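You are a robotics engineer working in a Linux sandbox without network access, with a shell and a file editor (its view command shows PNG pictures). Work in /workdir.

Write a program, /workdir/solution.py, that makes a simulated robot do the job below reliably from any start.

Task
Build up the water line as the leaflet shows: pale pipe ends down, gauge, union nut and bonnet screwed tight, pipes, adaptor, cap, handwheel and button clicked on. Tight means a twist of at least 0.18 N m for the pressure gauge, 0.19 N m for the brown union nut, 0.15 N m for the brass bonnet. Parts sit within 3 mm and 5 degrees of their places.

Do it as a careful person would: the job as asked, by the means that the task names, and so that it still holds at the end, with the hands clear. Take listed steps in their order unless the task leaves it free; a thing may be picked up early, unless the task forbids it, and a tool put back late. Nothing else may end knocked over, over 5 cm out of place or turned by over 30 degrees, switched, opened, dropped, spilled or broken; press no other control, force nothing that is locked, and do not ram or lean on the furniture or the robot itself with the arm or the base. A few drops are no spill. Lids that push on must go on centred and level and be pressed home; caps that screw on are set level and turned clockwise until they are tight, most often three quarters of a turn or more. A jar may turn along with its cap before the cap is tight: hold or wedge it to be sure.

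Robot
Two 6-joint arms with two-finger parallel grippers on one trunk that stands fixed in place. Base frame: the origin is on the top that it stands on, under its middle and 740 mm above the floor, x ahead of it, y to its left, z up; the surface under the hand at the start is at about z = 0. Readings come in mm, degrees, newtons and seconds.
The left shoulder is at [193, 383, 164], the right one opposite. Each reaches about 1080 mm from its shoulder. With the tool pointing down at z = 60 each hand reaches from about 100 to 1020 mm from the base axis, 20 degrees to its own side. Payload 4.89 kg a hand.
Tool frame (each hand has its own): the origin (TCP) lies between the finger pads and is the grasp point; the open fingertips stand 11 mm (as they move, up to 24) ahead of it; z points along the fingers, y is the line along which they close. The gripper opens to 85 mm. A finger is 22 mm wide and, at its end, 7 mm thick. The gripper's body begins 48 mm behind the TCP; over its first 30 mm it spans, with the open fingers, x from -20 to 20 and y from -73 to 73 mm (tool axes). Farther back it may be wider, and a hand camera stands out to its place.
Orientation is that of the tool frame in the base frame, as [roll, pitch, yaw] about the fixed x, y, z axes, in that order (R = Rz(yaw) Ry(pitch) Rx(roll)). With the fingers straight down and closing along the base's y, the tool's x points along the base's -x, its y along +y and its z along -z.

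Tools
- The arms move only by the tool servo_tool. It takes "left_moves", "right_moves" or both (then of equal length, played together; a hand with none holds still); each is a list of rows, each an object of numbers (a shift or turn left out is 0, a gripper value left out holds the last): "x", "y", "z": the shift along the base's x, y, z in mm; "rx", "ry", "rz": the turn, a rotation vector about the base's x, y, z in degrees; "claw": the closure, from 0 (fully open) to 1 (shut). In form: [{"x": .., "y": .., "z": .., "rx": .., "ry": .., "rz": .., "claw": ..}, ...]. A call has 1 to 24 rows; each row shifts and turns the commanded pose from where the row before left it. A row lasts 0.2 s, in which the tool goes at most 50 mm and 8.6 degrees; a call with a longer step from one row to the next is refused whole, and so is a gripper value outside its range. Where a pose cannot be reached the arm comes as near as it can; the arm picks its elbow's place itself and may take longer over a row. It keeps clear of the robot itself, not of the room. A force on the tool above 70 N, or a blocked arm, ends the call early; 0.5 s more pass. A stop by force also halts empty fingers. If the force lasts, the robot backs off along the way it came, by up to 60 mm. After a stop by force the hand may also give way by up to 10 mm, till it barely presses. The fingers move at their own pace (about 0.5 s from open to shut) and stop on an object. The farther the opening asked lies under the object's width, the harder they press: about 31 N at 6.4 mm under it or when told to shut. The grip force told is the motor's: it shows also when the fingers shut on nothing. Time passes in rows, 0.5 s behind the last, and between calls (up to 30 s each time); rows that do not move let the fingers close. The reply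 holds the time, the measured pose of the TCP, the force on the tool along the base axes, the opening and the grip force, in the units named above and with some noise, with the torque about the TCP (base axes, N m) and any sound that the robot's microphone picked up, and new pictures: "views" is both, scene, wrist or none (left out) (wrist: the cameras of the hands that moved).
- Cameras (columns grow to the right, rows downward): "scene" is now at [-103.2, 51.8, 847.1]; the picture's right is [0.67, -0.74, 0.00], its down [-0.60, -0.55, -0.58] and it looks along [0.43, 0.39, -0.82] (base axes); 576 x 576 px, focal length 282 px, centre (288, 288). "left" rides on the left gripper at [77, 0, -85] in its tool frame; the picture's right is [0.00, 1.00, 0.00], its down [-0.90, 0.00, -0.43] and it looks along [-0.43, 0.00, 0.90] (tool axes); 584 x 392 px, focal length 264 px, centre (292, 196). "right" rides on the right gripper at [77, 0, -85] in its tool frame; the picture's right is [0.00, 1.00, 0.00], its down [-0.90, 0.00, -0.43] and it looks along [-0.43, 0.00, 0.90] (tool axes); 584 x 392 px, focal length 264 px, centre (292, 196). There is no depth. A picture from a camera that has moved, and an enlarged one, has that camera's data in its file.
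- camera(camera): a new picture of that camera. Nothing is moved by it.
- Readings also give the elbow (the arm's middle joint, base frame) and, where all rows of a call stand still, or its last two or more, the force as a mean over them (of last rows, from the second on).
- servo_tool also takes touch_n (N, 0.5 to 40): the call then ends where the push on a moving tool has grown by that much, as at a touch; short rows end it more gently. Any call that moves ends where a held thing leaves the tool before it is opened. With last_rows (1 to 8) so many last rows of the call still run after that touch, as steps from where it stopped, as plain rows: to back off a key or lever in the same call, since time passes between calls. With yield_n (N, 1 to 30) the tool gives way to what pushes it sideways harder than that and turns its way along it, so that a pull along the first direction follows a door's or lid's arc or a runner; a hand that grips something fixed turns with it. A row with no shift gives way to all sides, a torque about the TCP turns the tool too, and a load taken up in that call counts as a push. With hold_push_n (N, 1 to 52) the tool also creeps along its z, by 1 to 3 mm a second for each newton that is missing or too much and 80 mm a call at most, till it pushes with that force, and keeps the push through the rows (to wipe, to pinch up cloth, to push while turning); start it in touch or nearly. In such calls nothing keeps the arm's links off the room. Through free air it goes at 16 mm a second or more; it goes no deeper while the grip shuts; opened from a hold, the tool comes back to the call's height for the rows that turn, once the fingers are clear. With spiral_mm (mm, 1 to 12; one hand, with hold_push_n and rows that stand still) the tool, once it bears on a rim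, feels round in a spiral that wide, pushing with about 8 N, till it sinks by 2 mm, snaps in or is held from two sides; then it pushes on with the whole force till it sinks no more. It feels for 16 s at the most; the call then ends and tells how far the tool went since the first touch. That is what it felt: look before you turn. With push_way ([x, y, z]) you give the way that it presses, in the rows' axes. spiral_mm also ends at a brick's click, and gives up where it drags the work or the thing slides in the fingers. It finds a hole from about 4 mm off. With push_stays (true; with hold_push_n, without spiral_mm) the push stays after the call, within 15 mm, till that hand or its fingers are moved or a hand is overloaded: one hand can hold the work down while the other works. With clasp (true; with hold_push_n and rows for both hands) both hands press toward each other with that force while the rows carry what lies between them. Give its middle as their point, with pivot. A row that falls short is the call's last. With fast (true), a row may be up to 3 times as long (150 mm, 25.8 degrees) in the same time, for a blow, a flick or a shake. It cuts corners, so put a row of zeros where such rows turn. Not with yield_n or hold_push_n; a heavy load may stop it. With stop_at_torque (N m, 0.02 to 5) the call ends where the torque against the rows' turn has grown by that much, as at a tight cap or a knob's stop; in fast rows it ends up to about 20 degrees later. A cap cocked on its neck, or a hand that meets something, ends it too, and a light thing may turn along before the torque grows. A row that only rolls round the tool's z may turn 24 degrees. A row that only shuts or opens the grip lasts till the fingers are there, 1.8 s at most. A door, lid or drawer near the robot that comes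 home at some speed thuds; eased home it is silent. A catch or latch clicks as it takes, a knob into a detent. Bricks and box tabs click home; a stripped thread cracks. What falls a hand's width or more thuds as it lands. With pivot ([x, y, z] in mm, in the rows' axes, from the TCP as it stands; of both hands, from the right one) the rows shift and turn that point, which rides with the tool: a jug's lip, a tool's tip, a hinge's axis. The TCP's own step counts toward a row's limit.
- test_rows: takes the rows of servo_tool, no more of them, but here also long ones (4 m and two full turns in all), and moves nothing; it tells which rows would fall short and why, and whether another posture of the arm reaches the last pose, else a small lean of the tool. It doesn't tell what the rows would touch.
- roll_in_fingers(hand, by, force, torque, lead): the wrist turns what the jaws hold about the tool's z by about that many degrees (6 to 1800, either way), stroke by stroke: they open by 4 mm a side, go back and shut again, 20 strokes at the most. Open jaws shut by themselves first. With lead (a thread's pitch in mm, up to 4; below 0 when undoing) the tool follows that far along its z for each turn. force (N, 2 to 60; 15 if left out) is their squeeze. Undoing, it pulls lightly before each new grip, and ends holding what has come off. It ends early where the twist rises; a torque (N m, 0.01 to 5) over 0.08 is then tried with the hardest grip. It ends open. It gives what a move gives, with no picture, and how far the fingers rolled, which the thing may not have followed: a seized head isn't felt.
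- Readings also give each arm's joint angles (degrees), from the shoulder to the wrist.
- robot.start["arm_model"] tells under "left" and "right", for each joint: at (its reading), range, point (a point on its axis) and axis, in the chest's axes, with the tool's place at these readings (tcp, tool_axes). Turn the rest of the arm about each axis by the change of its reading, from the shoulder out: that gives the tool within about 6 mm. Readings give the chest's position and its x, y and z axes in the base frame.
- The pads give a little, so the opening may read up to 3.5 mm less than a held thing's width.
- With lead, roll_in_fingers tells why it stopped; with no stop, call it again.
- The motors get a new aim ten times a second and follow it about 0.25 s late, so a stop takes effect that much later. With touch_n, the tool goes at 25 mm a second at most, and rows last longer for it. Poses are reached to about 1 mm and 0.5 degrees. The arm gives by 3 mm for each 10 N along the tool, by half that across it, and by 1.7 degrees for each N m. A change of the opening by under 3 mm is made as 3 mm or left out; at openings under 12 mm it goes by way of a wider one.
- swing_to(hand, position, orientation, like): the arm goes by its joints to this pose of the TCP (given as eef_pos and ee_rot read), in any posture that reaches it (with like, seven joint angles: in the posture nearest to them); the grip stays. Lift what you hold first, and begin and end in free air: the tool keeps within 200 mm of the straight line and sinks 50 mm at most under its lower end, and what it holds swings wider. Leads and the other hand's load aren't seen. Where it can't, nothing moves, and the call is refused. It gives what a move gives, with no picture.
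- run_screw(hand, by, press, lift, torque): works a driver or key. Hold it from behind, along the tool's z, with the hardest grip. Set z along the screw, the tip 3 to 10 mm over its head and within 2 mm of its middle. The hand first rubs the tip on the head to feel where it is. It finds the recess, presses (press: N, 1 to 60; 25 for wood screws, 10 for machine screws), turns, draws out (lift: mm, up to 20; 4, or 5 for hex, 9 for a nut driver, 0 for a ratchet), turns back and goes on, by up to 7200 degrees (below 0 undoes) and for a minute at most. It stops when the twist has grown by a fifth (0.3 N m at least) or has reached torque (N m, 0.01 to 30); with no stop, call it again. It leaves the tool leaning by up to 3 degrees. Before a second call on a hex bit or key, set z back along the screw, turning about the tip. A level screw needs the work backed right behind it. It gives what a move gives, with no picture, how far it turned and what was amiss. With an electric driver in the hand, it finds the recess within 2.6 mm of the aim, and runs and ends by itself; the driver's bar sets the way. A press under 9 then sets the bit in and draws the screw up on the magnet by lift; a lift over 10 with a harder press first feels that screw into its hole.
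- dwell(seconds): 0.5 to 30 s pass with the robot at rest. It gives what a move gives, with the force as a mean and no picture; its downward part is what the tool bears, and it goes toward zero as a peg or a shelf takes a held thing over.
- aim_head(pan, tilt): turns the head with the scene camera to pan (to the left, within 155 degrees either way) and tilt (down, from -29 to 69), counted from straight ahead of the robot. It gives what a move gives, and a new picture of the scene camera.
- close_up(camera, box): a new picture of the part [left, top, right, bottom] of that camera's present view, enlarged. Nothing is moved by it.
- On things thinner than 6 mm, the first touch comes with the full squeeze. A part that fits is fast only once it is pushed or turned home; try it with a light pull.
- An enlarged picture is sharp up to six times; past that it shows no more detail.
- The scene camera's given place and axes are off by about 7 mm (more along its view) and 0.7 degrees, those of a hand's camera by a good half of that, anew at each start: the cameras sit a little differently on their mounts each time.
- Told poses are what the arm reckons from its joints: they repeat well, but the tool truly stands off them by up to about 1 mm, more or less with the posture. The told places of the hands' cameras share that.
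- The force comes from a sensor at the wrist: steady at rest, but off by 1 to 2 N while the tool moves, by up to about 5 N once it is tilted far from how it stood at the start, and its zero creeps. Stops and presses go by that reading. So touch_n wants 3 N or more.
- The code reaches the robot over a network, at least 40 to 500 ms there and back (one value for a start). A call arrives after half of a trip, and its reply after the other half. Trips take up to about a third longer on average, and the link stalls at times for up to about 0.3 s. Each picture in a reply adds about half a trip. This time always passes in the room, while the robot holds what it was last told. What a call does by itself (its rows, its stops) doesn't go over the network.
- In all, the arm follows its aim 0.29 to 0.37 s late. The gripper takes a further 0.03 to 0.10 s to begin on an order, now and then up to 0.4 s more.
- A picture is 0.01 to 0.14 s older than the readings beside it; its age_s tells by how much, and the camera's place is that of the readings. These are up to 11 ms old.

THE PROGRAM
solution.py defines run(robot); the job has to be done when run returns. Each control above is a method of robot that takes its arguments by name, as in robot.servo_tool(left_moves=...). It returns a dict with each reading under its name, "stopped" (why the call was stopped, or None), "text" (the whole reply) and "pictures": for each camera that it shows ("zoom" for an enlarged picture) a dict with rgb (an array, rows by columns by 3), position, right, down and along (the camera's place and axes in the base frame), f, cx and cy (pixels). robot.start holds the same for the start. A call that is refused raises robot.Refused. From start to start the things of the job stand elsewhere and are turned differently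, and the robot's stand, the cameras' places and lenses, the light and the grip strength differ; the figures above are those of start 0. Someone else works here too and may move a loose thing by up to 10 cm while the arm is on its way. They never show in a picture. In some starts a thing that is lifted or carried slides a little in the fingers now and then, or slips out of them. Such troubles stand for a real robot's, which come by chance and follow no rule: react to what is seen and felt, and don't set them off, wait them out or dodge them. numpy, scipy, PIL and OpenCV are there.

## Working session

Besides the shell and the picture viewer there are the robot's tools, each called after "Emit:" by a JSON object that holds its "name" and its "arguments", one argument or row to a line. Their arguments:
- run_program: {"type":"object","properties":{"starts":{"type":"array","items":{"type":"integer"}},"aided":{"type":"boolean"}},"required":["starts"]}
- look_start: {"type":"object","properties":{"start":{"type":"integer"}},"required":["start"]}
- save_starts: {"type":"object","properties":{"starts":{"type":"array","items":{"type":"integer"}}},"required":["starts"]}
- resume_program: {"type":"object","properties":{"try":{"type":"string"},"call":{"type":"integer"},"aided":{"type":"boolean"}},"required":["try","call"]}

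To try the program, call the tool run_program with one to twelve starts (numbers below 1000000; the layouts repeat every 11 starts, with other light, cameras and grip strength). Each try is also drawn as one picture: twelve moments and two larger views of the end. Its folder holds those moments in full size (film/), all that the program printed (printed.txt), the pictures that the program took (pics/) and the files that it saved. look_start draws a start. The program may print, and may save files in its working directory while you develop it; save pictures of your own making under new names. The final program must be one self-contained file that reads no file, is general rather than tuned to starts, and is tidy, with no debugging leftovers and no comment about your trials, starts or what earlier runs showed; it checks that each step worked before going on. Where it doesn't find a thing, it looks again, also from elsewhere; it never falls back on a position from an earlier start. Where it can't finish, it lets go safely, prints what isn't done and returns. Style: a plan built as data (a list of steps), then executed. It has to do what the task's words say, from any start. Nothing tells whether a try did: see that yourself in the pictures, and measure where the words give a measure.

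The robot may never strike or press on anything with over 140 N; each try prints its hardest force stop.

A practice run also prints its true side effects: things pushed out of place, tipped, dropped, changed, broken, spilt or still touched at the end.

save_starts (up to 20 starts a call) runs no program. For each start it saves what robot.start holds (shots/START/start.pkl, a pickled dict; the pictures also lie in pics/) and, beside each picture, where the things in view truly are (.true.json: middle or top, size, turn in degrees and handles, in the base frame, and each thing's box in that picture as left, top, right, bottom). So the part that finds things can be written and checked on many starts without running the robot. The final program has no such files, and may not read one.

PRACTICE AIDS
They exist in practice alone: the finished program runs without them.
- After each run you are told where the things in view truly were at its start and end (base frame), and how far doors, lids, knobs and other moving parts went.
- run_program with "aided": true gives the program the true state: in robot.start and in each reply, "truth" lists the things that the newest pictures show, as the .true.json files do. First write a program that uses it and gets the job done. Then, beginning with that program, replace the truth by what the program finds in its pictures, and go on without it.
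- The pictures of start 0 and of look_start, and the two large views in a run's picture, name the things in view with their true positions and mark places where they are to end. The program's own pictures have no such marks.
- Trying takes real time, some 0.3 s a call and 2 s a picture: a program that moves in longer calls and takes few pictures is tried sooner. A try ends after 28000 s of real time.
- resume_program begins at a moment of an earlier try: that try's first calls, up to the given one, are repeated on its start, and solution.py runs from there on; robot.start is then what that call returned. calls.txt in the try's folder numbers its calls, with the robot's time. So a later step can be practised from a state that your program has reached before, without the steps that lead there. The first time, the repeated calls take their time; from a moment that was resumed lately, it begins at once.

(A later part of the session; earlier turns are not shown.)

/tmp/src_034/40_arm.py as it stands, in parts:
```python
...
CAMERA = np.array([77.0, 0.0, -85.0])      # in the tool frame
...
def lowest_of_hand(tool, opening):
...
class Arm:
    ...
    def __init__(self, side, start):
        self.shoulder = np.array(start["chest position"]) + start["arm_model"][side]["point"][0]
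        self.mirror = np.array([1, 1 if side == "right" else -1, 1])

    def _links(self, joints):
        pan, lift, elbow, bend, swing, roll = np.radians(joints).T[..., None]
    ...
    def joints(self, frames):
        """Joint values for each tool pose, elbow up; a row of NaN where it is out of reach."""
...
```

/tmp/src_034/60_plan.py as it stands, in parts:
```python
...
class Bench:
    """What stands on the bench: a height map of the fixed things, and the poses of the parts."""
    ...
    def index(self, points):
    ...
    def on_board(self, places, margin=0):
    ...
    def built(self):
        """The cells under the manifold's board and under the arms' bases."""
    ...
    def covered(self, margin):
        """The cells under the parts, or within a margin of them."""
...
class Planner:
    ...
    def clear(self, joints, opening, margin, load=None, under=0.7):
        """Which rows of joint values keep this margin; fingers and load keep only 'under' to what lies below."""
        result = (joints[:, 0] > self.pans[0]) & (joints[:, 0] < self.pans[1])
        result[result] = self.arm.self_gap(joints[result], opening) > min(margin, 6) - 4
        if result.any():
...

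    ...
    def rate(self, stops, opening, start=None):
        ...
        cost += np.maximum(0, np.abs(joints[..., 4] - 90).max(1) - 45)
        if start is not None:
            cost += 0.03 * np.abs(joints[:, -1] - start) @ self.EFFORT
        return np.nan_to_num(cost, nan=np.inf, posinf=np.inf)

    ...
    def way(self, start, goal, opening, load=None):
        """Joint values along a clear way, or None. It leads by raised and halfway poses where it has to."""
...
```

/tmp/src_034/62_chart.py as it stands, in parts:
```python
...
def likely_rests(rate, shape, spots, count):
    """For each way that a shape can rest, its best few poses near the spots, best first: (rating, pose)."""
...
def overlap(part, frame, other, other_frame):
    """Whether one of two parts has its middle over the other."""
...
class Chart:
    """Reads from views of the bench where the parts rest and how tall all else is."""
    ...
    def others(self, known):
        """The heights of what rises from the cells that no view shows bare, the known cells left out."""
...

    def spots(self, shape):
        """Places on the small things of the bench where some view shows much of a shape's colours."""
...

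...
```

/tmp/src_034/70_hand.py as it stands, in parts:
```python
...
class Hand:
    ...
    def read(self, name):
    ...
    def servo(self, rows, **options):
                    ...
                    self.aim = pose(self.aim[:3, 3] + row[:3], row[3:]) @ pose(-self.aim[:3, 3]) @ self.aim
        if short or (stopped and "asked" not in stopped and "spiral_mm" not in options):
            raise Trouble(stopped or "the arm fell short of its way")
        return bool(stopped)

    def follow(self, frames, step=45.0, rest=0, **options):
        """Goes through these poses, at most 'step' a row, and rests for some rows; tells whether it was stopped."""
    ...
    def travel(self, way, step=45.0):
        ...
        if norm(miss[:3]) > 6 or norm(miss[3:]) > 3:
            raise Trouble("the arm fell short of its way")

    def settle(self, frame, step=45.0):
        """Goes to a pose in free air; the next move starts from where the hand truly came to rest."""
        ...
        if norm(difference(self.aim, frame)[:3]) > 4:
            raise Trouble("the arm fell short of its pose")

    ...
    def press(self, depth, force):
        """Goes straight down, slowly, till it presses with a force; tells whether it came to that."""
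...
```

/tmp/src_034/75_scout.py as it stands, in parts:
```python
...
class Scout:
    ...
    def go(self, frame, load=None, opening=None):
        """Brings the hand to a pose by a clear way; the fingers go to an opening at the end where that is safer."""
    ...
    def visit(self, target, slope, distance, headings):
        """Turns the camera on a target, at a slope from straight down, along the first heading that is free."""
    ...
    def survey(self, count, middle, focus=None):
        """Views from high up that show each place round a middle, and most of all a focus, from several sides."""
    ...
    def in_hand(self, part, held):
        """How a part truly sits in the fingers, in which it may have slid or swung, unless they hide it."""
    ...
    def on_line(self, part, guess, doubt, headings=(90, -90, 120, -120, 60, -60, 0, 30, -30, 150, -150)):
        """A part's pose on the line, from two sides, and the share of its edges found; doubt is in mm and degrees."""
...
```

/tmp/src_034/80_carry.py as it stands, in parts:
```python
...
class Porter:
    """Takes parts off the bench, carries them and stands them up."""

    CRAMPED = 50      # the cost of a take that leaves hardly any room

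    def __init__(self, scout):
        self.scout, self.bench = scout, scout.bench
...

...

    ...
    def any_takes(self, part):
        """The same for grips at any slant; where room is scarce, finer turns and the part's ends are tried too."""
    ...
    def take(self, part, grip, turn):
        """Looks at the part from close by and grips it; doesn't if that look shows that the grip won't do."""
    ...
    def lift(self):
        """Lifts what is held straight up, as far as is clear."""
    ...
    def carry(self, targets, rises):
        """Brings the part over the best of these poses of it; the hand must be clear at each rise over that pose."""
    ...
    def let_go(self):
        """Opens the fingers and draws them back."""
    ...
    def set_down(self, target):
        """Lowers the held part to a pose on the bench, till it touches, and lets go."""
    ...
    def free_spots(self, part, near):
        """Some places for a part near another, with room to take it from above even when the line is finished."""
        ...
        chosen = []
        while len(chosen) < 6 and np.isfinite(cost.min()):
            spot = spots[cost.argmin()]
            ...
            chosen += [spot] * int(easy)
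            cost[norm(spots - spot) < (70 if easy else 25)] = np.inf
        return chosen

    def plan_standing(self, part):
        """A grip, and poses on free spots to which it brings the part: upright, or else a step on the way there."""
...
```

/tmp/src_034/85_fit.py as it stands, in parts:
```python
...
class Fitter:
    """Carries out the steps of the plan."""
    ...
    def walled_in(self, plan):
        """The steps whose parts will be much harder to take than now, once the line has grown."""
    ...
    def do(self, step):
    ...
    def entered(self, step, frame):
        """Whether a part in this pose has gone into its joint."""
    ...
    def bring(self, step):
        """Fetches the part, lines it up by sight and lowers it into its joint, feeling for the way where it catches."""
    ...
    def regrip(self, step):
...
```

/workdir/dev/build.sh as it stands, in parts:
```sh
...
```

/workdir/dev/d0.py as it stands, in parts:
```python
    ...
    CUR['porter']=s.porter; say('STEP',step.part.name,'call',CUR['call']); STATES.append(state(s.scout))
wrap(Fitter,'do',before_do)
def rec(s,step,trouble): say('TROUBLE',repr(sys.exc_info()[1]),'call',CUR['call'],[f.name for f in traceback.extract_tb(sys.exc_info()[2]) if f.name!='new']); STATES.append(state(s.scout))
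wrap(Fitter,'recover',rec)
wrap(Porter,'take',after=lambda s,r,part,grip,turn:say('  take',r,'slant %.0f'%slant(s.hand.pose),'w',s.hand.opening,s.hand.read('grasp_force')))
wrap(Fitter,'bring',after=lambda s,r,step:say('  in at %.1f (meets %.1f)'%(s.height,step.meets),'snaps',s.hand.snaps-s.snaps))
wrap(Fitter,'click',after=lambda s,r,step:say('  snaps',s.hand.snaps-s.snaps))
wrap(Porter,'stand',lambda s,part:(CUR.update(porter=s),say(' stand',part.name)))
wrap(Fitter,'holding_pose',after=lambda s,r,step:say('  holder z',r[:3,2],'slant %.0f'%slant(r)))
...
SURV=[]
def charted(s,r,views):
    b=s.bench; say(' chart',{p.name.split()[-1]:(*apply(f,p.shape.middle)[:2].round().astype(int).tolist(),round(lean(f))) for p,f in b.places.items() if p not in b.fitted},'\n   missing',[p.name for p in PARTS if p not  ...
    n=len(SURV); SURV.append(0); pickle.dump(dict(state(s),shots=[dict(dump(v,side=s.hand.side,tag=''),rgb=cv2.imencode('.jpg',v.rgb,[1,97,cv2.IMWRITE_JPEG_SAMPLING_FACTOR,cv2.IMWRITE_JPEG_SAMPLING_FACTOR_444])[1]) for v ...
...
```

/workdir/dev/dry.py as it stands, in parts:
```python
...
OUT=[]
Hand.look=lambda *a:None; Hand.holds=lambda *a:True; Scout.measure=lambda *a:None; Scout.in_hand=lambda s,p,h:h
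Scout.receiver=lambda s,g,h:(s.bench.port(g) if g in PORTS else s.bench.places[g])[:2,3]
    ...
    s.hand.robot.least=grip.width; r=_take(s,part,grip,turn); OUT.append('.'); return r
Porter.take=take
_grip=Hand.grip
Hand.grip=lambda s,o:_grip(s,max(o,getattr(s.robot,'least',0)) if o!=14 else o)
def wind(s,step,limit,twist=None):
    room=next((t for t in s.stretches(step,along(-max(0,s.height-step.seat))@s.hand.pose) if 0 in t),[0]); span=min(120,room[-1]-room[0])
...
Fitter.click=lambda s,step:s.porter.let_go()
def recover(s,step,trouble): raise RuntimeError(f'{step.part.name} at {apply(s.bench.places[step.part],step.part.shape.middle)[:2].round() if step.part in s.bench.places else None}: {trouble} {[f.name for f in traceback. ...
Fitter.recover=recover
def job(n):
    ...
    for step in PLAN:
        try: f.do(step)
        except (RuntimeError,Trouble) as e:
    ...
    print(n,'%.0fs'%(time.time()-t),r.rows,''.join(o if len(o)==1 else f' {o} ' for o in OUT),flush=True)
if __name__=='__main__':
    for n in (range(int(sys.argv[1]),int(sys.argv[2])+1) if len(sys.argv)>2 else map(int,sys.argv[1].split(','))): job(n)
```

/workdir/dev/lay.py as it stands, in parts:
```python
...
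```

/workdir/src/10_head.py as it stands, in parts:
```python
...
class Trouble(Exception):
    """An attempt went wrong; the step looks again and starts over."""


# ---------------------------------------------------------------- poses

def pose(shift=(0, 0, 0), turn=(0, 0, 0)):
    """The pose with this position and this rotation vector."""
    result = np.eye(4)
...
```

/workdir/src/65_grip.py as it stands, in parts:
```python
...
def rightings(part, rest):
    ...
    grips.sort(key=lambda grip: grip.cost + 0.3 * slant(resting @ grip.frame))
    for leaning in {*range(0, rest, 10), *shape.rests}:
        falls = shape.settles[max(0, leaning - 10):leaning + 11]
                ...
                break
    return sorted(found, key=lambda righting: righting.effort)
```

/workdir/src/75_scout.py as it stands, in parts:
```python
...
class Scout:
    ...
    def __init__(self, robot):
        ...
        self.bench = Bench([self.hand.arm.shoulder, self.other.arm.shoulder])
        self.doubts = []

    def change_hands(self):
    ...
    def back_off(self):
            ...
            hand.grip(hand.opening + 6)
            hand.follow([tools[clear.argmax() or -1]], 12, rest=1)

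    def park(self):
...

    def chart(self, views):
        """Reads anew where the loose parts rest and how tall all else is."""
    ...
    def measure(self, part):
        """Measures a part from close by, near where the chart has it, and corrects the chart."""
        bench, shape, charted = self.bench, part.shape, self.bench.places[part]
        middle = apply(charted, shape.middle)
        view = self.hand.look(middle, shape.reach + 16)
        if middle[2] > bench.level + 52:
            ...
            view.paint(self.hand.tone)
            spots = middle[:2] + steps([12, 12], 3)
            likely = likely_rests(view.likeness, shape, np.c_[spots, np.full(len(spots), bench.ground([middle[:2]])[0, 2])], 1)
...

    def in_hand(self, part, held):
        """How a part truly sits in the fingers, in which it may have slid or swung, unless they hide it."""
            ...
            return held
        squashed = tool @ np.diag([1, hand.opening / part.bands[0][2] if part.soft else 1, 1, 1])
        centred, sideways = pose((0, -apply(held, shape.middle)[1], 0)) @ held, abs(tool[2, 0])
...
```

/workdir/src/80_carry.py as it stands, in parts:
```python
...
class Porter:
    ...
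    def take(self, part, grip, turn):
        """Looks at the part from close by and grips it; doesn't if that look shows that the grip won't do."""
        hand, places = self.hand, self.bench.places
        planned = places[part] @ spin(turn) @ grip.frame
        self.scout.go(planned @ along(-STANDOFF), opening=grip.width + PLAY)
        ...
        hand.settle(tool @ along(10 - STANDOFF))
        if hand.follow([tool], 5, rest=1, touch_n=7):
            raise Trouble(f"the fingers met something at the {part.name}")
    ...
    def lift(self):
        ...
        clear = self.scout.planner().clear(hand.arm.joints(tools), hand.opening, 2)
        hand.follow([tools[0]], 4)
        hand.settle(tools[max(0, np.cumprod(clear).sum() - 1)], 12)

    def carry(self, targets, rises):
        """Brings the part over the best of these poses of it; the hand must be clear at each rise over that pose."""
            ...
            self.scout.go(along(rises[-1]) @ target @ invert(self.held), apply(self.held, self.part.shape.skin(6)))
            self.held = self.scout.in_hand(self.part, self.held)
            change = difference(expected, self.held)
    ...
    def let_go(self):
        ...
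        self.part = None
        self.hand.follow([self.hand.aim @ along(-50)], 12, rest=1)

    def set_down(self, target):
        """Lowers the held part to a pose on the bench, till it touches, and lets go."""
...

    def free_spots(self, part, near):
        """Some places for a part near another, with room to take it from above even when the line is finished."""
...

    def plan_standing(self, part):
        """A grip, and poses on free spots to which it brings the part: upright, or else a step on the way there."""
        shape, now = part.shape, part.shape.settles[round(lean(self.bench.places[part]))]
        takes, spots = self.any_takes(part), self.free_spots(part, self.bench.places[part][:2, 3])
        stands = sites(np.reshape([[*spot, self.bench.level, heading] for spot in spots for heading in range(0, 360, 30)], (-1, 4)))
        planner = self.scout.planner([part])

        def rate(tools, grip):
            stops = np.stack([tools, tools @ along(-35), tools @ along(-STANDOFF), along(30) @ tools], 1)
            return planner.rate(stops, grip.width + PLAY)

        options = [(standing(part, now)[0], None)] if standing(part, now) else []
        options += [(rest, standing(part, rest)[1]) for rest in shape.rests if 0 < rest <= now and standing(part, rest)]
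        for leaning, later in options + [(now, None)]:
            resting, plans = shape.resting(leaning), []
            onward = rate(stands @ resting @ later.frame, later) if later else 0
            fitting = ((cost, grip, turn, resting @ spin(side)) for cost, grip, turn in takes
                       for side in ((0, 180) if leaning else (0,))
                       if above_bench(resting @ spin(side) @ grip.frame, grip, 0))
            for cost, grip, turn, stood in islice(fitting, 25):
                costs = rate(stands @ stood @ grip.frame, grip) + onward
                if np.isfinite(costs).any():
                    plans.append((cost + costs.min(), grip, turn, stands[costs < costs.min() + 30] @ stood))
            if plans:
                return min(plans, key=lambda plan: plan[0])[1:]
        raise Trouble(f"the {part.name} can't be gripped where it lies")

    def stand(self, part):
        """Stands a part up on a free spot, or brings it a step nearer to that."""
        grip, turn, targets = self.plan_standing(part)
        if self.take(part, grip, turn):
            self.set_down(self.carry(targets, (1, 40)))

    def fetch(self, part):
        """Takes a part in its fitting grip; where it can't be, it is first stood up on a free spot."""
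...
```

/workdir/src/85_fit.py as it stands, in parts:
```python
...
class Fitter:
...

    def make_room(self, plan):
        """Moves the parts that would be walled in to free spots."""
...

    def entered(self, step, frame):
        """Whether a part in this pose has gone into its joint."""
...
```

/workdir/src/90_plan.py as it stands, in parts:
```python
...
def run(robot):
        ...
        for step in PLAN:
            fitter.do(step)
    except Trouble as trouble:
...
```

```bash
cd /workdir; cat > /tmp/ed.py <<'E'
def sub(f,a,b,n=1):
    f='/workdir/src/'+f; s=open(f).read(); assert s.count(a)>=1,(f,a); open(f,'w').write(s.replace(a,b) if n==0 else s.replace(a,b,n))
def block(f,a,b,new):
    "replaces from a up to (not including) b; b None = to the end"
    f='/workdir/src/'+f; s=open(f).read(); i=s.index(a); j=len(s) if b is None else s.index(b,i); open(f,'w').write(s[:i]+new+s[j:])
E
cp /tmp/ed.py dev/ed.py; cd dev; python3 - <<'E'
from ed import *
sub('10_head.py','''starts over."""

''','''starts over."""


class Shortfall(Trouble):
    """The controller would not take the arm all the way."""

''')
# arm memory of refusals
sub('40_arm.py','''else -1, 1])
''','''else -1, 1])
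        self.halts = np.empty((0, 6))      # the joint values at which the controller would not go on
''')
sub('70_hand.py','''        if short or (stopped and "asked" not in stopped and "spiral_mm" not in options):
            raise Trouble(stopped or "the arm fell short of its way")
''','''        if stopped and "asked" not in stopped and "spiral_mm" not in options:
            raise Trouble(stopped)
        if short:
            self.arm.halts = np.r_[self.arm.halts, [self.joints]]
            raise Shortfall("the arm fell short of its way")
''')
sub('70_hand.py','''            raise Trouble("the arm fell short of its way")

    def settle''','''            raise Shortfall("the arm fell short of its way")

    def settle''')
sub('70_hand.py','raise Trouble("the arm fell short of its pose")','raise Shortfall("the arm fell short of its pose")')
sub('60_plan.py','> min(margin, 6) - 4','> min(margin, 12) - 4')
sub('60_plan.py','''        if start is not None:
''','''        cost += 100 * (np.abs(joints[:, :, None] - self.arm.halts).max(3) < 10).any(1).sum(1)
        if start is not None:
''')
sub('75_scout.py','''            hand.follow([tools[clear.argmax() or -1]], 12, rest=1)
''','''            with suppress(Shortfall):
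                hand.follow([tools[clear.argmax() or -1]], 12, rest=1)
''')
# take
block('80_carry.py','''        hand, places = self.hand, self.bench.places
        planned''','''        if hand.follow([tool], 5''','''        hand, scout, places = self.hand, self.scout, self.bench.places
        planned, middle = places[part] @ spin(turn) @ grip.frame, apply(places[part], part.shape.middle)
        sight = unit(middle - apply(planned @ along(-STANDOFF), CAMERA))
        if sight[2] < -0.45 or not scout.visit(middle, 25, 190, range(0, 360, 30)):
            scout.go(planned @ along(-STANDOFF), opening=grip.width + PLAY)
        scout.measure(part)
        tool = places[part] @ spin(turn) @ grip.frame
        if norm(difference(planned, tool)[3:]) > 15 or not self.takes(part, [grip], [turn]):
            return False
        scout.go(tool @ along(10 - STANDOFF), opening=grip.width + PLAY)
''')
block('80_carry.py','''        hand.follow([tools[0]], 4)
''','''    def carry''','''        with suppress(Shortfall):
            if hand.follow([tools[0]], 4, touch_n=8):
                self.let_go()
                raise Trouble("what was gripped is fast")
            hand.settle(tools[max(0, np.cumprod(clear).sum() - 1)], 12)

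''')
sub('80_carry.py','self.held = self.scout.in_hand(self.part, self.held)','self.held = self.scout.in_hand(self.part, self.held, self.grip.width)')
sub('75_scout.py','def in_hand(self, part, held):','def in_hand(self, part, held, width):')
sub('75_scout.py','hand.opening / part.bands[0][2] if part.soft','hand.opening / width if part.soft')
sub('80_carry.py','''        self.hand.follow([self.hand.aim @ along(-50)], 12, rest=1)
''','''        with suppress(Shortfall):
            self.hand.follow([self.hand.aim @ along(-50)], 12, rest=1)
''')
block('80_carry.py','    def set_down','    def free_spots','''    def set_down(self, target, righting):
        """Lowers the held part to a pose on the bench, till it touches, or to one just over it, and lets go."""
        hand, part = self.hand, self.part
        tool = target @ invert(self.held)
        hand.settle(along(25) @ tool, 15)
        if not hand.follow([along(0 if righting.drop else 4) @ tool], 4, rest=1, touch_n=4) and not righting.drop:
            hand.press(10, 3)
        if self.frame[2, 3] > target[2, 3] + 5:
            raise Trouble(f"the {part.name} met something over its spot")
        self.let_go()
        self.bench.places[part] = target @ invert(righting.release) @ part.shape.resting(righting.rest)

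    def put_away(self):
        """Lays what is held on a free spot, however it sits in the fingers."""
        hand, part = self.hand, self.part
        self.lift()
        load, start = apply(self.held, part.shape.skin(6)), hand.pose
        lowest = min(lowest_of_hand(start, self.grip.width + PLAY), apply(start, load)[:, 2].min())
        shifts = [[*spot, self.bench.level - lowest, heading]
                  for spot in self.free_spots(part, start[:2, 3]) for heading in range(0, 360, 30)]
        tools = sites(np.reshape(shifts, (-1, 4))) @ pose(-start[:3, 3] * [1, 1, 0]) @ start
        stops = np.stack([along(4) @ tools, tools @ along(-50), along(50) @ tools], 1)
        costs = self.scout.planner().rate(stops, self.grip.width + PLAY, hand.joints)
        if np.isfinite(costs).any():
            self.scout.go(stops[costs.argmin(), -1], load)
            start = stops[costs.argmin(), -1]
            lowest = self.bench.level + 50
        with suppress(Shortfall):
            hand.follow([along(self.bench.level - lowest - 10) @ start], 3, touch_n=3)
        self.let_go()

''')
block('80_carry.py','    def plan_standing','    def fetch','''    def plan_standing(self, part):
        """A righting, a take for it, and poses on free spots to which it brings the part; or else a plain move."""
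        shape, now = part.shape, part.shape.settles[round(lean(self.bench.places[part]))]
        takes, spots = self.any_takes(part), self.free_spots(part, self.bench.places[part][:2, 3])
        rows = [[*spot, self.bench.level, heading] for spot in spots for heading in range(0, 360, 30)]
        stands, planner = sites(np.reshape(rows, (-1, 4))), self.scout.planner([part])

        def rate(frame, grip):
            tools = stands @ frame @ grip.frame
            stops = np.stack([tools, tools @ along(-35), tools @ along(-STANDOFF), along(30) @ tools], 1)
            return planner.rate(stops, grip.width + PLAY)

        for righting in rightings(part, now)[:6] + [Righting(0, shape.resting(now), 0, now)]:
            onward = rate(shape.resting(righting.rest), rightings(part, righting.rest)[0].grip) if righting.rest else 0
            sound = ((cost, grip, turn, side) for cost, grip, turn in takes for side in (0, 180)
                     if above_bench(righting.release @ spin(side) @ grip.frame, grip, 0, righting.drop))
            plans = []
            for cost, grip, turn, side in islice(sound, 40):
                costs = rate(righting.release @ spin(side), grip) + onward
                if np.isfinite(costs).any():
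                    turned = Grip(spin(side) @ grip.frame, grip.width)
                    plans.append((cost + costs.min(), turned, turn - side, stands[costs < costs.min() + 30]))
            if plans:
                return righting, *min(plans, key=lambda plan: plan[0])[1:]
        raise Trouble(f"the {part.name} can't be gripped where it lies")

    def stand(self, part):
        """Stands a part up on a free spot, or brings it a step nearer to that."""
        righting, grip, turn, stands = self.plan_standing(part)
        if self.take(part, grip, turn):
            self.set_down(self.carry(stands @ righting.release, (1, 40)), righting)

''')
# chart: the board too, ratings kept
block('62_chart.py','    def spots',None,'''    def spots(self, shape, cells, ground):
        """Places among these cells, on ground of this height, where some views show much of a shape's colours."""
        height = self.bench.level + ground + 12
        layers = [view.project_plane(view.fits[shape.main].max(0), height) for view in self.views]
        hints = np.sort(layers, 0)[-2] * (self.solid[1] | self.solid[2])
        likely = cells & (cv2.GaussianBlur(hints, (0, 0), 0.4 * shape.reach / Bench.CELL) > 40)
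        stride = int(np.clip(shape.reach / 8 + 0.5, 2, 4))
        return self.bench.ground(self.bench.cells[::stride, ::stride][likely[::stride, ::stride]])

    def offers(self, part, doubts):
        """The likely poses of a part on the bench and on the board, as (rating, part, pose); doubts were found wrong."""
        ledges = self.bench.on_board(self.bench.cells) & ~self.bench.on_board(self.bench.cells, (RUN[0] - BOARD[0], 1))
        for cells, ground, count, trust in ((self.loose, 0, 5, 1.0), (ledges, BOARD[2], 2, 0.75)):
            for rating, frame in likely_rests(self.rate, part.shape, self.spots(part.shape, cells, ground), count):
                doubted = sum(part is other and overlap(part, frame, other, place) for other, place in doubts)
                yield rating * trust * 0.6 ** doubted, part, frame


def assign(offers):
    """Gives each part the best of its offers, and no two the same place."""
    chosen = {}
    for rating, part, frame in sorted(offers, key=lambda offer: -offer[0]):
        taken = any(overlap(part, frame, other, place) for _, other, place in chosen.values())
        if rating > 0.2 and part not in chosen and not taken:
            chosen[part] = rating, part, frame
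    return list(chosen.values())


''')
block('75_scout.py','    def chart(self','        bench, shape, charted = ','''    def chart(self, views, anew=True):
        """Reads where the loose parts rest and how tall all else is: anew, or to add to what is known."""
        bench, chart = self.bench, Chart(self.bench, views)
        offers = [offer for part in PARTS if part not in bench.fitted for offer in chart.offers(part, self.doubts)]
        self.found = assign(offers if anew else offers + self.found)
        bench.places = {part: bench.places[part] for part in bench.fitted}
        bench.places |= {part: frame for _, part, frame in self.found}
        bench.others = np.minimum(chart.others(bench.built() | bench.covered(6)), Bench.TALLEST if anew else bench.others)

    def seek(self, part, focus):
        """Charts the bench anew, best round a focus; if a part doesn't show clearly, also farther to the sides."""
        middle = self.bench.manifold[:3, 3]
        self.chart(self.survey(11, middle, focus))
        for aside in (-1, 1):
            if not any(found is part and rating > 0.33 for rating, found, _ in self.found):
                self.chart(self.survey(8, middle + [0, 450 * aside * np.sign(middle[1]), 0]), anew=False)

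    def chart_approach(self):
        """Adds to the chart how tall things are between the manifold and the arm that stands aside from it."""
        bench = self.bench
        views = self.survey(6, bench.manifold[:3, 3] * [1, 0.5, 1] + self.hand.arm.shoulder * [0, 0.5, 0])
        bench.others = np.minimum(bench.others, Chart(bench, views).others(bench.built()))

    def measure(self, part):
        """Measures a part from close by, near where the chart has it, and corrects the chart."""
''')
sub('75_scout.py','''        self.doubts = []
''','''        self.found = []       # (rating, part, pose) of the loose parts, as last charted
        self.doubts = []      # (part, pose) that a close look did not bear out
''')
sub('75_scout.py','shape.reach + 16)','shape.reach + 21)')
sub('75_scout.py','steps([12, 12], 3)','steps([18, 18], 3)')
# attempts
block('85_fit.py','    def make_room','    def entered','''    def persist(self, step, action):
        """Does something with a step's part; after a trouble it frees the hand, looks again and starts over."""
        for attempt in range(self.ATTEMPTS):
            try:
                if attempt:
                    self.recover(step)
                if step.part not in self.bench.places:
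                    raise Trouble(f"the {step.part.name} is not to be seen")
                return action(step)
            except Trouble as trouble:
                self.report(trouble)
        raise Trouble(f"the {step.part.name} would not go on")

    @staticmethod
    def report(trouble):
        print(f"Looking again, as {trouble}.")

    def make_room(self, plan):
        """Moves the parts that would be walled in to free spots."""
        for _ in plan:
            steps = self.walled_in(plan)
            if not steps:
                return
            self.persist(steps[0], lambda step: self.porter.stand(step.part))

    def fit(self, step):
        if step.joint == "screw" and self.entered(step, self.bench.places[step.part]):
            self.regrip(step)
        else:
            self.bring(step)
        getattr(self, step.joint)(step)
        self.check(step)

''')
block('85_fit.py','    def recover',None,'''    def recover(self, step):
        """Frees the hand and finds the part again, on the line or on the bench."""
        scout, bench, part, seat = self.scout, self.bench, step.part, self.seat(step)
        last = self.porter.frame if self.porter.part is not None else bench.places.get(part)
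        self.free_hand(step)
        last = bench.places.get(part, last)
        if last is not None and norm(last[:2, 3] - seat[:2, 3]) < 25:
            bench.places[part] = along(10) @ seat
            frame, support = scout.on_line(part, along(11) @ seat, 13)
            if support > 0.6 and frame[2, 3] > seat[2, 3] - 3:
                bench.places[part] = frame
                return
        scout.seek(part, None if last is None else last[:3, 3] * [1, 1, 0])


''')
sub('90_plan.py','fitter.do(step)','fitter.persist(step, fitter.fit)')
s=open('d0.py').read()
s=s.replace("wrap(Fitter,'do',before_do)","wrap(Fitter,'fit',before_do)")
i=s.index('def rec('); j=s.index("wrap(Porter,'take'")
s=s[:i]+'''def rec(trouble): say('TROUBLE',repr(trouble)[:110],'call',CUR['call'],[f.name for f in traceback.extract_tb(trouble.__traceback__) if f.name not in('new','persist','<genexpr>')]); print('Looking again, as',str(trouble)[:70])
Fitter.report=staticmethod(rec)
wrap(Fitter,'recover',lambda s,step:STATES.append(state(s.scout)))
'''+s[j:]
s=s.replace("def charted(s,r,views):","def charted(s,r,views,anew=True):").replace("round(lean(f))) for p,f in b.places.items() if p not in b.fitted}","round(lean(f)),round(q,2)) for q,p,f in s.found}")
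s=s.replace("wrap(Porter,'stand',","wrap(Porter,'plan_standing',after=lambda s,r,part:say('  righting lean %.0f -> %.0f drop %.0f rest %d w %.0f'%(lean(s.bench.places[part]),lean(r[0].release),r[0].drop,r[0].rest,r[1].width)))\nwrap(Porter,'stand',")
open('d0.py','w').write(s)
s=open('dry.py').read()
s=s.replace("lambda s,p,h:h","lambda s,p,h,w:h").replace("def recover(s,step,trouble): raise RuntimeError(f'{step.part.name} at {apply(s.bench.places[step.part],step.part.shape.middle)[:2].round() if step.part in s.bench.places else None}: {trouble} {[f.name for f in traceback.extract_tb(sys.exc_info()[2])]}')\nFitter.recover=recover","def report(trouble): raise RuntimeError(f'{trouble} {[f.name for f in traceback.extract_tb(sys.exc_info()[2])]}')\nFitter.report=staticmethod(report)").replace("f.do(step)","f.persist(step,f.fit)")
open('dry.py','w').write(s)
E
./build.sh dev/d0.py 2>&1 || true; cd /workdir; dev/build.sh dev/d0.py; cd dev; (python3 dry.py 0,1,2,3,4,5 > /tmp/o1 2>&1 & python3 dry.py 6,7,8,9,10 > /tmp/o2 2>&1; wait); cat /tmp/o1 /tmp/o2 | cut -c1-250
```

```text
0 60s 2912 |................. span75:pressure gauge ......
1 59s 3013 |.........................
2 62s 3005 .|.................. span105:pressure gauge ......
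3 42s 2820 |............... span75:pressure gauge .......
4 37s 2781 |............... span75:pressure gauge .......
5 42s 2738 .|.............. span75:pressure gauge ......
6 47s 2742 |.....................
7 47s 2885 |................ span75:pressure gauge .......
8 63s 2908 .|......................
9 56s 2837 .|.............. span75:pressure gauge .......
10 50s 3099 |.........................
```

```bash
cd /workdir/dev; cat > drop.py <<'E'
"offline: parts dropped at random places and rests; can they be fetched? drop.py first last"
from dry import *
def case(n):
    rng=np.random.default_rng(n); r,s=layout(n%11); b=s.bench; f=Fitter(s); k=rng.integers(len(PLAN)); step=PLAN[k]; p=step.part
    for st in PLAN[:k]: b.places[st.part]=f.seat(st); b.fitted.append(st.part)
    src=apply(b.places.pop(p),p.shape.middle)[:2]; H=b.heights(); basin=p.shape.settles[::3]
    while True:
        rest=rng.choice(basin[:-1]); a=rng.choice([0,1,1,rng.uniform()]); c=src+(b.port(step.port)[:2,3]-src)*a+rng.normal(0,30,2); way=unit(rng.normal(size=2)); head=rng.uniform(0,360)
        def at(c): return sites([[*b.ground(c[None])[0],head]])[0]@p.shape.resting(rest)
        def free(c): 
            sk=apply(at(c),p.skin[::5]); return (H[b.index(sk)]<=sk[:,2]-b.level+.6).all()
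        if not free(c): continue
        for _ in range(int(rng.exponential(50))):
            if not free(c+way): break
            c=c+way
        break
    b.places[p]=at(c); OUT.clear(); t=time.time(); loc=apply(invert(b.manifold),[*c,0])[:2].round()
    return r,s,f,step,f'{n} {p.name} rest {rest} at {c.round()} local {loc} board {b.on_board(c)}'
if __name__=='__main__':
  for n in (range(int(sys.argv[1]),int(sys.argv[2])+1) if len(sys.argv)>2 else map(int,sys.argv[1].split(','))):
    r,s,f,step,txt=case(n); t=time.time()
    try: f.porter.fetch(step.part); res='ok'
    except Trouble as e: res=f'FAIL {e} {[x.name for x in traceback.extract_tb(e.__traceback__)][2:]}'
    print(txt,''.join(OUT),'%.0fs'%(time.time()-t),res,flush=True)
E
(timeout 560 python3 drop.py 0 59 > /tmp/o1 2>&1 & timeout 560 python3 drop.py 60 119 > /tmp/o2 2>&1; wait); cat /tmp/o1 /tmp/o2 | wc -l; cat /tmp/o1 /tmp/o2 | grep -v " ok$" | cut -c1-200; cat /tmp/o1 /tmp/o2 | grep -c "True"
```

```text
120
1 chrome cover dome rest 180 at [ 412. -471.] local [  71. -196.] board False ........ 88s FAIL the chrome cover dome can't be stood up []
18 blue index button rest 52 at [291. 348.] local [-48. -77.] board False  1s FAIL the blue index button can't be gripped where it lies ['stand', 'plan_standing']
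64 brown union nut rest 180 at [273. 502.] local [-67.  76.] board False  4s FAIL the brown union nut can't be gripped where it lies ['stand', 'plan_standing']
66 white test cap rest 180 at [455. 577.] local [165. 202.] board False ........ 76s FAIL the white test cap can't be stood up []
69 brass jumper rest 104 at [395. 391.] local [ 56. -34.] board False  3s FAIL the brass jumper can't be gripped where it lies ['stand', 'plan_standing']
80 blue index button rest 180 at [311. 295.] local [ -29. -130.] board True  4s FAIL the blue index button can't be gripped where it lies ['stand', 'plan_standing']
111 chrome cover dome rest 180 at [ 413. -488.] local [  72. -213.] board False ........ 90s FAIL the chrome cover dome can't be stood up []
7
```

```bash
cd /workdir/dev; cat > q.py <<'E'
from drop import *
for n in (66,1):
    r,s,f,step,txt=case(n); P=f.porter; part=step.part; print(txt)
    P.stand(part); print(apply(s.bench.places[part],part.shape.middle),lean(s.bench.places[part]))
    takes,spots=P.any_takes(part),P.free_spots(part,s.bench.places[part][:2,3]); print(len(takes),spots)
    stands=sites([[*spot,s.bench.level,h] for spot in spots for h in range(0,360,30)]); planner=s.planner([part])
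    def rate(frame, grip):
        tools = stands @ frame @ grip.frame
        stops = np.stack([tools, tools @ along(-35), tools @ along(-STANDOFF), along(30) @ tools], 1)
        return planner.rate(stops, grip.width + PLAY)
    for R in rightings(part,180)[:6]:
        sound=[(c,g,t,side) for c,g,t in takes for side in (0,180) if above_bench(R.release@spin(side)@g.frame,g,0,R.drop)]
        print(round(lean(R.release)),R.drop,len(sound),'nominal',np.isfinite(rate(R.release@invert(part.shape.resting(0))@part.shape.resting(0),R.grip)).sum(),[(round(c),round(slant(R.release@spin(side)@g.frame)),round(lowest_of_hand(R.release@spin(side)@g.frame,g.width),1),int(np.isfinite(rate(R.release@spin(side),g)).sum())) for c,g,t,side in sound[:40:4]])
        print('   pick',round(slant(part.shape.resting(180)@R.grip.frame)),lowest_of_hand(part.shape.resting(180)@R.grip.frame,R.grip.width),len(P.takes(part,[R.grip])))
E
python3 q.py
```

```text
66 white test cap rest 180 at [455. 577.] local [165. 202.] board False
[551.   641.    10.08] 180.0
3077 [array([551., 641.]), array([551., 711.]), array([481., 741.]), array([391., 641.]), array([411., 721.]), array([531., 791.])]
90 0 419 nominal 0 [(6, 52, 1.1, 0), (6, 52, 1.1, 0), (7, 60, 1.8, 0), (8, 60, 4.3, 0), (9, 60, 6.3, 0), (11, 52, 4.1, 0), (11, 60, 4.3, 0), (12, 60, 1.8, 0), (13, 45, 4.2, 1), (13, 60, 1.8, 0)]
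   pick 30 5.572438032606719 7
100 0 1209 nominal 0 [(3, 42, 3.2, 2), (4, 50, 1.5, 0), (5, 42, 3.2, 2), (5, 57, 3.5, 0), (6, 57, 3.5, 0), (6, 57, 3.5, 0), (6, 65, 4.4, 0), (6, 42, 3.2, 5), (6, 65, 4.4, 0), (7, 50, 5.5, 1)]
   pick 15 3.659658067270655 12
80 0 166 nominal 0 [(6, 62, 2.5, 0), (11, 62, 5.4, 0), (15, 62, 7.9, 0), (20, 62, 5.4, 0), (22, 62, 3.0, 0), (24, 62, 9.9, 0), (27, 62, 4.1, 0), (29, 62, 3.7, 0), (31, 62, 3.0, 0), (33, 62, 9.3, 0)]
   pick 38 5.030110884949622 3
70 0 50 nominal 0 [(33, 65, 2.7, 0), (40, 65, 1.4, 0), (54, 65, 3.3, 0), (63, 57, 1.5, 0), (70, 65, 14.7, 0), (75, 65, 5.2, 0), (80, 65, 5.8, 0), (85, 50, 0.5, 0), (89, 65, 7.7, 0), (97, 57, 0.3, 0)]
   pick 45 4.724531042935713 2
60 6 7 nominal 0 [(53, 68, 0.2, 0), (90, 68, 3.2, 0)]
   pick 52 3.7340695956523717 1
1 chrome cover dome rest 180 at [ 412. -471.] local [  71. -196.] board False
[ 461.   -549.     11.77] 180.0
6847 [array([ 461., -549.]), array([ 411., -599.]), array([ 411., -499.]), array([ 511., -599.]), array([ 571., -559.]), array([ 561., -649.])]
50 24 7 nominal 0 [(67, 77, 2.2, 0), (110, 77, 6.9, 0)]
   pick 52 4.117907255270126 1
```

```bash
cd /workdir/dev; cat > q.py <<'E'
from drop import *
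r,s,f,step,txt=case(66); P=f.porter; part=step.part; a=s.hand.arm; planner=s.planner([part])
R=rightings(part,180)[0]
for spot in ([391,641],[411,721],[300,800]):
  for h in range(0,360,30):
    T=sites([[*spot,0,h]])[0]@R.release@R.grip.frame; q=a.joints([T])
    if np.isnan(q[0,0]): print(spot,h,T[:3,2].round(1),'nan'); continue
    lb=a.link_balls(q)[0]; hb=hand_balls(44); c=apply(T,hb[:,:3])
    print(spot,h,T[:3,2].round(1),q[0].round(),'self %.0f'%a.self_gap(q,44)[0],'links %.0f'%(lb[:,2]-72-planner.top(lb,50)).min(),'hand %.0f'%(c[:,2]-hb[:,3]-planner.top(c,hb[:,3]*.5)).min(),planner.clear(q,44,2))
E
python3 q.py
```

```text
[391, 641] 0 [ 0.9 -0.  -0.5] nan
[391, 641] 30 [ 0.8  0.4 -0.5] nan
[391, 641] 60 [ 0.4  0.8 -0.5] nan
[391, 641] 90 [ 0.   0.9 -0.5] [ -23.   43.  147.  224.  143. -130.] self 32 links -192 hand 16 [False]
[391, 641] 120 [-0.4  0.8 -0.5] [-21.  27. 133. 144. 149. -72.] self 5 links -24 hand -6 [False]
[391, 641] 150 [-0.8  0.4 -0.5] [-26.  31. 113.  99. 136. -36.] self -3 links -82 hand -129 [False]
[391, 641] 180 [-0.9  0.  -0.5] [-34.  36.  99.  80. 119. -19.] self 45 links -18 hand 16 [False]
[391, 641] 210 [-0.8 -0.4 -0.5] [-45.  39.  93.  73. 103.  -7.] self 89 links 105 hand 16 [ True]
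[391, 641] 240 [-0.4 -0.7 -0.5] [-56.  38.  96.  73.  86.   2.] self 128 links 75 hand 0 [False]
[391, 641] 270 [-0.  -0.9 -0.5] [-67.  32. 106.  80.  71.  12.] self 161 links -129 hand 3 [False]
[391, 641] 300 [ 0.4 -0.7 -0.5] [-79.  24. 122.  94.  55.  23.] self 187 links -135 hand -25 [False]
[391, 641] 330 [ 0.7 -0.4 -0.5] [-90.  15. 143. 117.  41.  41.] self 96 links 50 hand -67 [False]
[411, 721] 0 [ 0.9 -0.  -0.5] [-92.  27. 152. 176.  30.  86.] self 40 links 69 hand -84 [False]
[411, 721] 30 [ 0.8  0.4 -0.5] [-84.  57. 158. 260.  45. 145.] self -27 links -35 hand 16 [False]
[411, 721] 60 [ 0.4  0.8 -0.5] nan
[411, 721] 90 [ 0.   0.9 -0.5] [ -34.   45.  141.  230.  136. -143.] self 46 links -208 hand 16 [False]
[411, 721] 120 [-0.4  0.8 -0.5] [-29.  33. 128. 160. 150. -88.] self 28 links -19 hand -31 [False]
[411, 721] 150 [-0.8  0.4 -0.5] [-32.  35. 107. 102. 140. -44.] self -12 links -114 hand 16 [False]
[411, 721] 180 [-0.9  0.  -0.5] [-39.  42.  89.  78. 123. -22.] self 33 links 123 hand -168 [False]
[411, 721] 210 [-0.8 -0.4 -0.5] [-48.  46.  80.  67. 106.  -9.] self 79 links 0 hand -140 [False]
[411, 721] 240 [-0.4 -0.7 -0.5] [-58.  45.  81.  66.  89.   1.] self 120 links -125 hand -34 [False]
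[411, 721] 270 [-0.  -0.9 -0.5] [-69.  40.  91.  73.  72.  11.] self 159 links -128 hand -35 [False]
[411, 721] 300 [ 0.4 -0.7 -0.5] [-79.  32. 109.  88.  55.  24.] self 188 links -135 hand -25 [False]
[411, 721] 330 [ 0.7 -0.4 -0.5] [-87.  23. 130. 114.  40.  44.] self 159 links -168 hand -179 [False]
[300, 800] 0 [ 0.9 -0.  -0.5] [-109.   19.  142.  132.   35.   56.] self 102 links 104 hand -245 [False]
[300, 800] 30 [ 0.8  0.4 -0.5] [-111.   41.  160.  217.   31.  108.] self -13 links 37 hand -113 [False]
[300, 800] 60 [ 0.4  0.8 -0.5] nan
[300, 800] 90 [ 0.   0.9 -0.5] [ -61.   51.  149.  257.  115. -164.] self 14 links -225 hand -118 [False]
[300, 800] 120 [-0.4  0.8 -0.5] [ -47.   40.  138.  205.  146. -121.] self 27 links -179 hand 7 [False]
[300, 800] 150 [-0.8  0.4 -0.5] [-47.  31. 121. 130. 147. -64.] self -4 links 60 hand -21 [False]
[300, 800] 180 [-0.9  0.  -0.5] [-52.  36. 101.  90. 133. -33.] self 4 links 75 hand -17 [False]
[300, 800] 210 [-0.8 -0.4 -0.5] [-60.  43.  87.  73. 116. -16.] self 54 links -129 hand -47 [False]
[300, 800] 240 [-0.4 -0.7 -0.5] [-70.  45.  82.  67.  99.  -5.] self 97 links -153 hand -47 [False]
[300, 800] 270 [-0.  -0.9 -0.5] [-80.  42.  87.  70.  82.   5.] self 137 links -153 hand -213 [False]
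[300, 800] 300 [ 0.4 -0.7 -0.5] [-91.  36. 100.  79.  65.  16.] self 171 links 13 hand -48 [False]
[300, 800] 330 [ 0.7 -0.4 -0.5] [-101.   27.  119.   97.   49.   30.] self 198 links -65 hand -263 [False]
```

```bash
cd /workdir/dev; python3 - <<'E'
from ed import *
sub('80_carry.py','while len(chosen) < 6 and','while len(chosen) < 12 and')
sub('80_carry.py','(70 if easy else 25)','(50 + 10 * len(chosen) if easy else 25)')
sub('80_carry.py','''            return planner.rate(stops, grip.width + PLAY)

''','''            return planner.rate(stops, grip.width + PLAY) + np.arange(len(stands)) / 6

''')
sub('80_carry.py','costs < costs.min() + 30]','costs < costs.min() + 12]')
E
cd ..; dev/build.sh dev/d0.py; cd dev; python3 drop.py 1,66,111 | cut -c1-200; cat > q.py <<'E'
from drop import *
ims=[]
for n in (18,64,69,80):
    r,s,f,step,txt=case(n); c=apply(s.bench.places[step.part],step.part.shape.middle)
    ims.append(hmap(s.bench,(c[0]-80,c[0]+80,c[1]-80,c[1]+80),3)[:230,:230])
cv2.imwrite('/tmp/a.png',np.hstack(ims))
E
python3 q.py
```

```text
1 chrome cover dome rest 180 at [ 412. -471.] local [  71. -196.] board False ........ 100s FAIL the chrome cover dome can't be stood up []
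66 white test cap rest 180 at [455. 577.] local [165. 202.] board False ... 9s ok
111 chrome cover dome rest 180 at [ 413. -488.] local [  72. -213.] board False ........ 100s FAIL the chrome cover dome can't be stood up []
```

View /tmp/a.png

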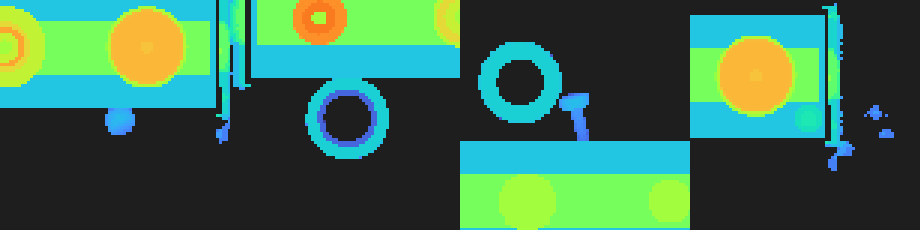

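```bash
cd /workdir/dev; cat > q.py <<'E'
from drop import *
r,s,f,step,txt=case(1); P=f.porter; part=step.part; a=s.hand.arm; planner=s.planner([part])
R=rightings(part,180)[0]; spots=P.free_spots(part,np.array([412,-471.])); print(np.array(spots))
for drop in (24,34):
 for ln in (40,50,55):
  rel=along(drop)@part.shape.resting(ln)
  G=[Grip(spin(t)@g.frame,g.width,g.cost) for g in slanted_grips(part) for t in (0,180)]
  G=[g for g in G if above_bench(part.shape.resting(180)@g.frame,g) and above_bench(rel@g.frame,g,2,drop)]
  stands=sites([[*spot,s.bench.level,h] for spot in spots for h in range(0,360,30)])
  def rate(frame, grip):
        tools = stands @ frame @ grip.frame
        stops = np.stack([tools, tools @ along(-35), tools @ along(-STANDOFF), along(30) @ tools], 1)
        return planner.rate(stops, grip.width + PLAY)
  print(drop,ln,[(round(g.cost),round(slant(part.shape.resting(180)@g.frame)*np.sign((part.shape.resting(180)@g.frame)[2,0])),round(slant(rel@g.frame)),int(np.isfinite(rate(part.shape.resting(180),g)).sum()),int(np.isfinite(rate(rel,g)).sum())) for g in G[:8]])
E
python3 q.py
```

```text
[[ 411. -499.]
 [ 461. -539.]
 [ 411. -589.]
 [ 531. -559.]
 [ 351. -499.]
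 [ 541. -649.]
 [ 441. -349.]
 [ 621. -559.]
 [ 171. -659.]
 [ 341. -629.]
 [ 221. -209.]
 [ 171. -799.]]
24 40 []
24 50 [(31, -52, 77, 6, 0), (37, -52, 77, 6, 0), (39, -52, 77, 5, 0), (44, -52, 77, 6, 0)]
24 55 [(15, -45, 80, 11, 0), (16, -45, 80, 13, 0), (16, -45, 80, 12, 0), (19, -45, 80, 10, 0), (20, -45, 80, 13, 0), (23, -45, 80, 13, 0), (29, -45, 80, 12, 0), (29, -45, 80, 12, 0)]
34 40 []
34 50 [(15, -45, 85, 11, 0), (16, -45, 85, 13, 0), (16, -45, 85, 12, 0), (19, -45, 85, 10, 0), (23, -45, 85, 13, 0), (29, -45, 85, 12, 0), (29, -52, 77, 4, 1), (29, -45, 85, 8, 0)]
34 55 [(15, 60, 65, 6, 2), (15, -45, 80, 13, 0), (15, -45, 80, 11, 0), (16, 60, 65, 5, 3), (16, 60, 65, 5, 3), (16, -45, 80, 13, 0), (16, -45, 80, 12, 0), (18, 60, 65, 5, 3)]
```

```bash
cd /workdir/dev; python3 - <<'E'
from ed import *
block('65_grip.py','    for leaning in {*range(0, rest, 10)','    return sorted(found','''    for leaning in {*range(0, rest, 5), *shape.rests}:
        falls = shape.settles[max(0, leaning - 7):leaning + 8]
        if np.ptp(falls) or falls[0] >= rest or (falls[0] and not rightings(part, falls[0])):
            continue
        effort = 1 + abs(leaning - falls[0]) / 50 + (rightings(part, falls[0])[0].effort if falls[0] else 0)
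        for drop in (0, 6, 14, 24, 34, 44):
            release = along(drop) @ shape.resting(leaning)
            grip = next((grip for grip in grips if above_bench(release @ grip.frame, grip, aloft=drop)), None)
            if grip:
                found.append(Righting(effort + drop / 8 + grip.cost / 100, release, drop, falls[0], grip))
                if not drop:
                    break
''')
sub('80_carry.py','rightings(part, now)[:6]','rightings(part, now)[:10]')
block('80_carry.py','    def stand(self','    def fetch','''    def stand(self, part):
        """Stands a part up on a free spot, or brings it a step nearer to that."""
        takes = self.any_takes(part)
        if not takes:
            return self.drag(part)
        righting, grip, turn, stands = self.plan_standing(part, takes)
        if self.take(part, grip, turn):
            self.set_down(self.carry(stands @ righting.release, (1, 40)), righting)

    def plan_dragging(self, part):
        """Where the shut fingertips can press on a part's top, and a free shift from there toward open room."""
        planner, skin = self.scout.planner([part]), apply(self.bench.places[part], part.skin)
        shifts = self.DRAG * sites(lattice([0], [0], [0], np.arange(0, 360, 15)))[:, :3, 0]
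        path = skin[::5] + np.linspace(0.2, 1, 5)[:, None, None, None] * shifts[:, None]
        blocked = np.mean(planner.top(path, 0) > np.maximum(path[..., 2] + 2, planner.top(skin[::5], 0)), (0, 2))
        crowding = np.mean([planner.top(skin.mean(0) + shifts, part.shape.radius + gap) for gap in range(4, 60, 8)], 0)
        top = skin[skin[:, 2] > skin[:, 2].max() - 1]
        tips = along(-fingertips(0))
        for shift in shifts[np.argsort(crowding + 5000 * blocked)][:8]:
            touches = [top[norm(top - skin.mean(0) - lead * shift).argmin()] for lead in (0, 1)]
            tools = np.array([pose(touch) @ spin(heading) @ FINGERS_DOWN @ pose(turn=turn) @ tips for touch in touches
                              for heading in range(0, 360, 15) for turn in steps([20, 20, 0], 20)])
            stops = np.stack([pose(shift) @ tools, tools, along(25) @ pose(shift) @ tools, along(25) @ tools], 1)
            costs = planner.rate(stops, 0, self.hand.joints) + np.array([slant(tool) for tool in tools])
            if np.isfinite(costs.min()):
                return tools[costs.argmin()], shift
        raise Trouble(f"the {part.name} can't be reached where it lies")

    def drag(self, part):
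        """Draws a part out of a place where it can't be gripped."""
        hand, scout, places = self.hand, self.scout, self.bench.places
        hand.grip(scout.NARROW)
        if scout.visit(apply(places[part], part.shape.middle), 20, 230, range(0, 360, 30)):
            scout.measure(part)
        tool, shift = self.plan_dragging(part)
        scout.go(along(25) @ tool, opening=0)
        hand.press(32, 3)
        hand.servo([np.r_[shift / 8, 0, 0, 0]] * 8, hold_push_n=3, push_way=[0, 0, -1])
        hand.settle(along(25) @ hand.pose, 8)
        places[part] = pose(0.8 * shift) @ places[part]

''')
block('80_carry.py','    def plan_standing','        rows = ','''    def plan_standing(self, part, takes):
        """A righting, a take for it, and poses on free spots to which it brings the part; or else a plain move."""
        shape, now = part.shape, part.shape.settles[round(lean(self.bench.places[part]))]
        spots = self.free_spots(part, self.bench.places[part][:2, 3])
''')
sub('80_carry.py','''hardly any room
''','''hardly any room
    DRAG = 26         # how far a part is drawn at a time
''')
s=open('d0.py').read()
s=s.replace("after=lambda s,r,part:say('  righting","after=lambda s,r,part,takes:say('  righting").replace("wrap(Porter,'stand',","wrap(Porter,'plan_dragging',after=lambda s,r,part:say('  drag',r[1],'slant %.0f'%slant(r[0])))\nwrap(Porter,'stand',")
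open('d0.py','w').write(s)
s=open('dry.py').read()
s=s.replace("Porter.take=take","Porter.take=take\n_drag=Porter.drag\ndef drag(s,part): s.hand.robot.least=0; _drag(s,part); OUT.append('d')\nPorter.drag=drag")
open('dry.py','w').write(s)
E
cd ..; dev/build.sh dev/d0.py; cd dev; (python3 drop.py 1,111,66 >/tmp/o1 2>&1 &  python3 drop.py 18,64,69,80 > /tmp/o2 2>&1; wait); cat /tmp/o1 /tmp/o2 | cut -c1-200
```

```text
1 chrome cover dome rest 180 at [ 412. -471.] local [  71. -196.] board False .. 10s ok
111 chrome cover dome rest 180 at [ 413. -488.] local [  72. -213.] board False .. 10s ok
66 white test cap rest 180 at [455. 577.] local [165. 202.] board False ... 9s ok
18 blue index button rest 52 at [291. 348.] local [-48. -77.] board False  2s FAIL the blue index button can't be reached where it lies ['stand', 'drag', 'drag', 'plan_dragging']
64 brown union nut rest 180 at [273. 502.] local [-67.  76.] board False d... 13s ok
69 brass jumper rest 104 at [395. 391.] local [ 56. -34.] board False d.. 5s ok
80 blue index button rest 180 at [311. 295.] local [ -29. -130.] board True d... 8s ok
```

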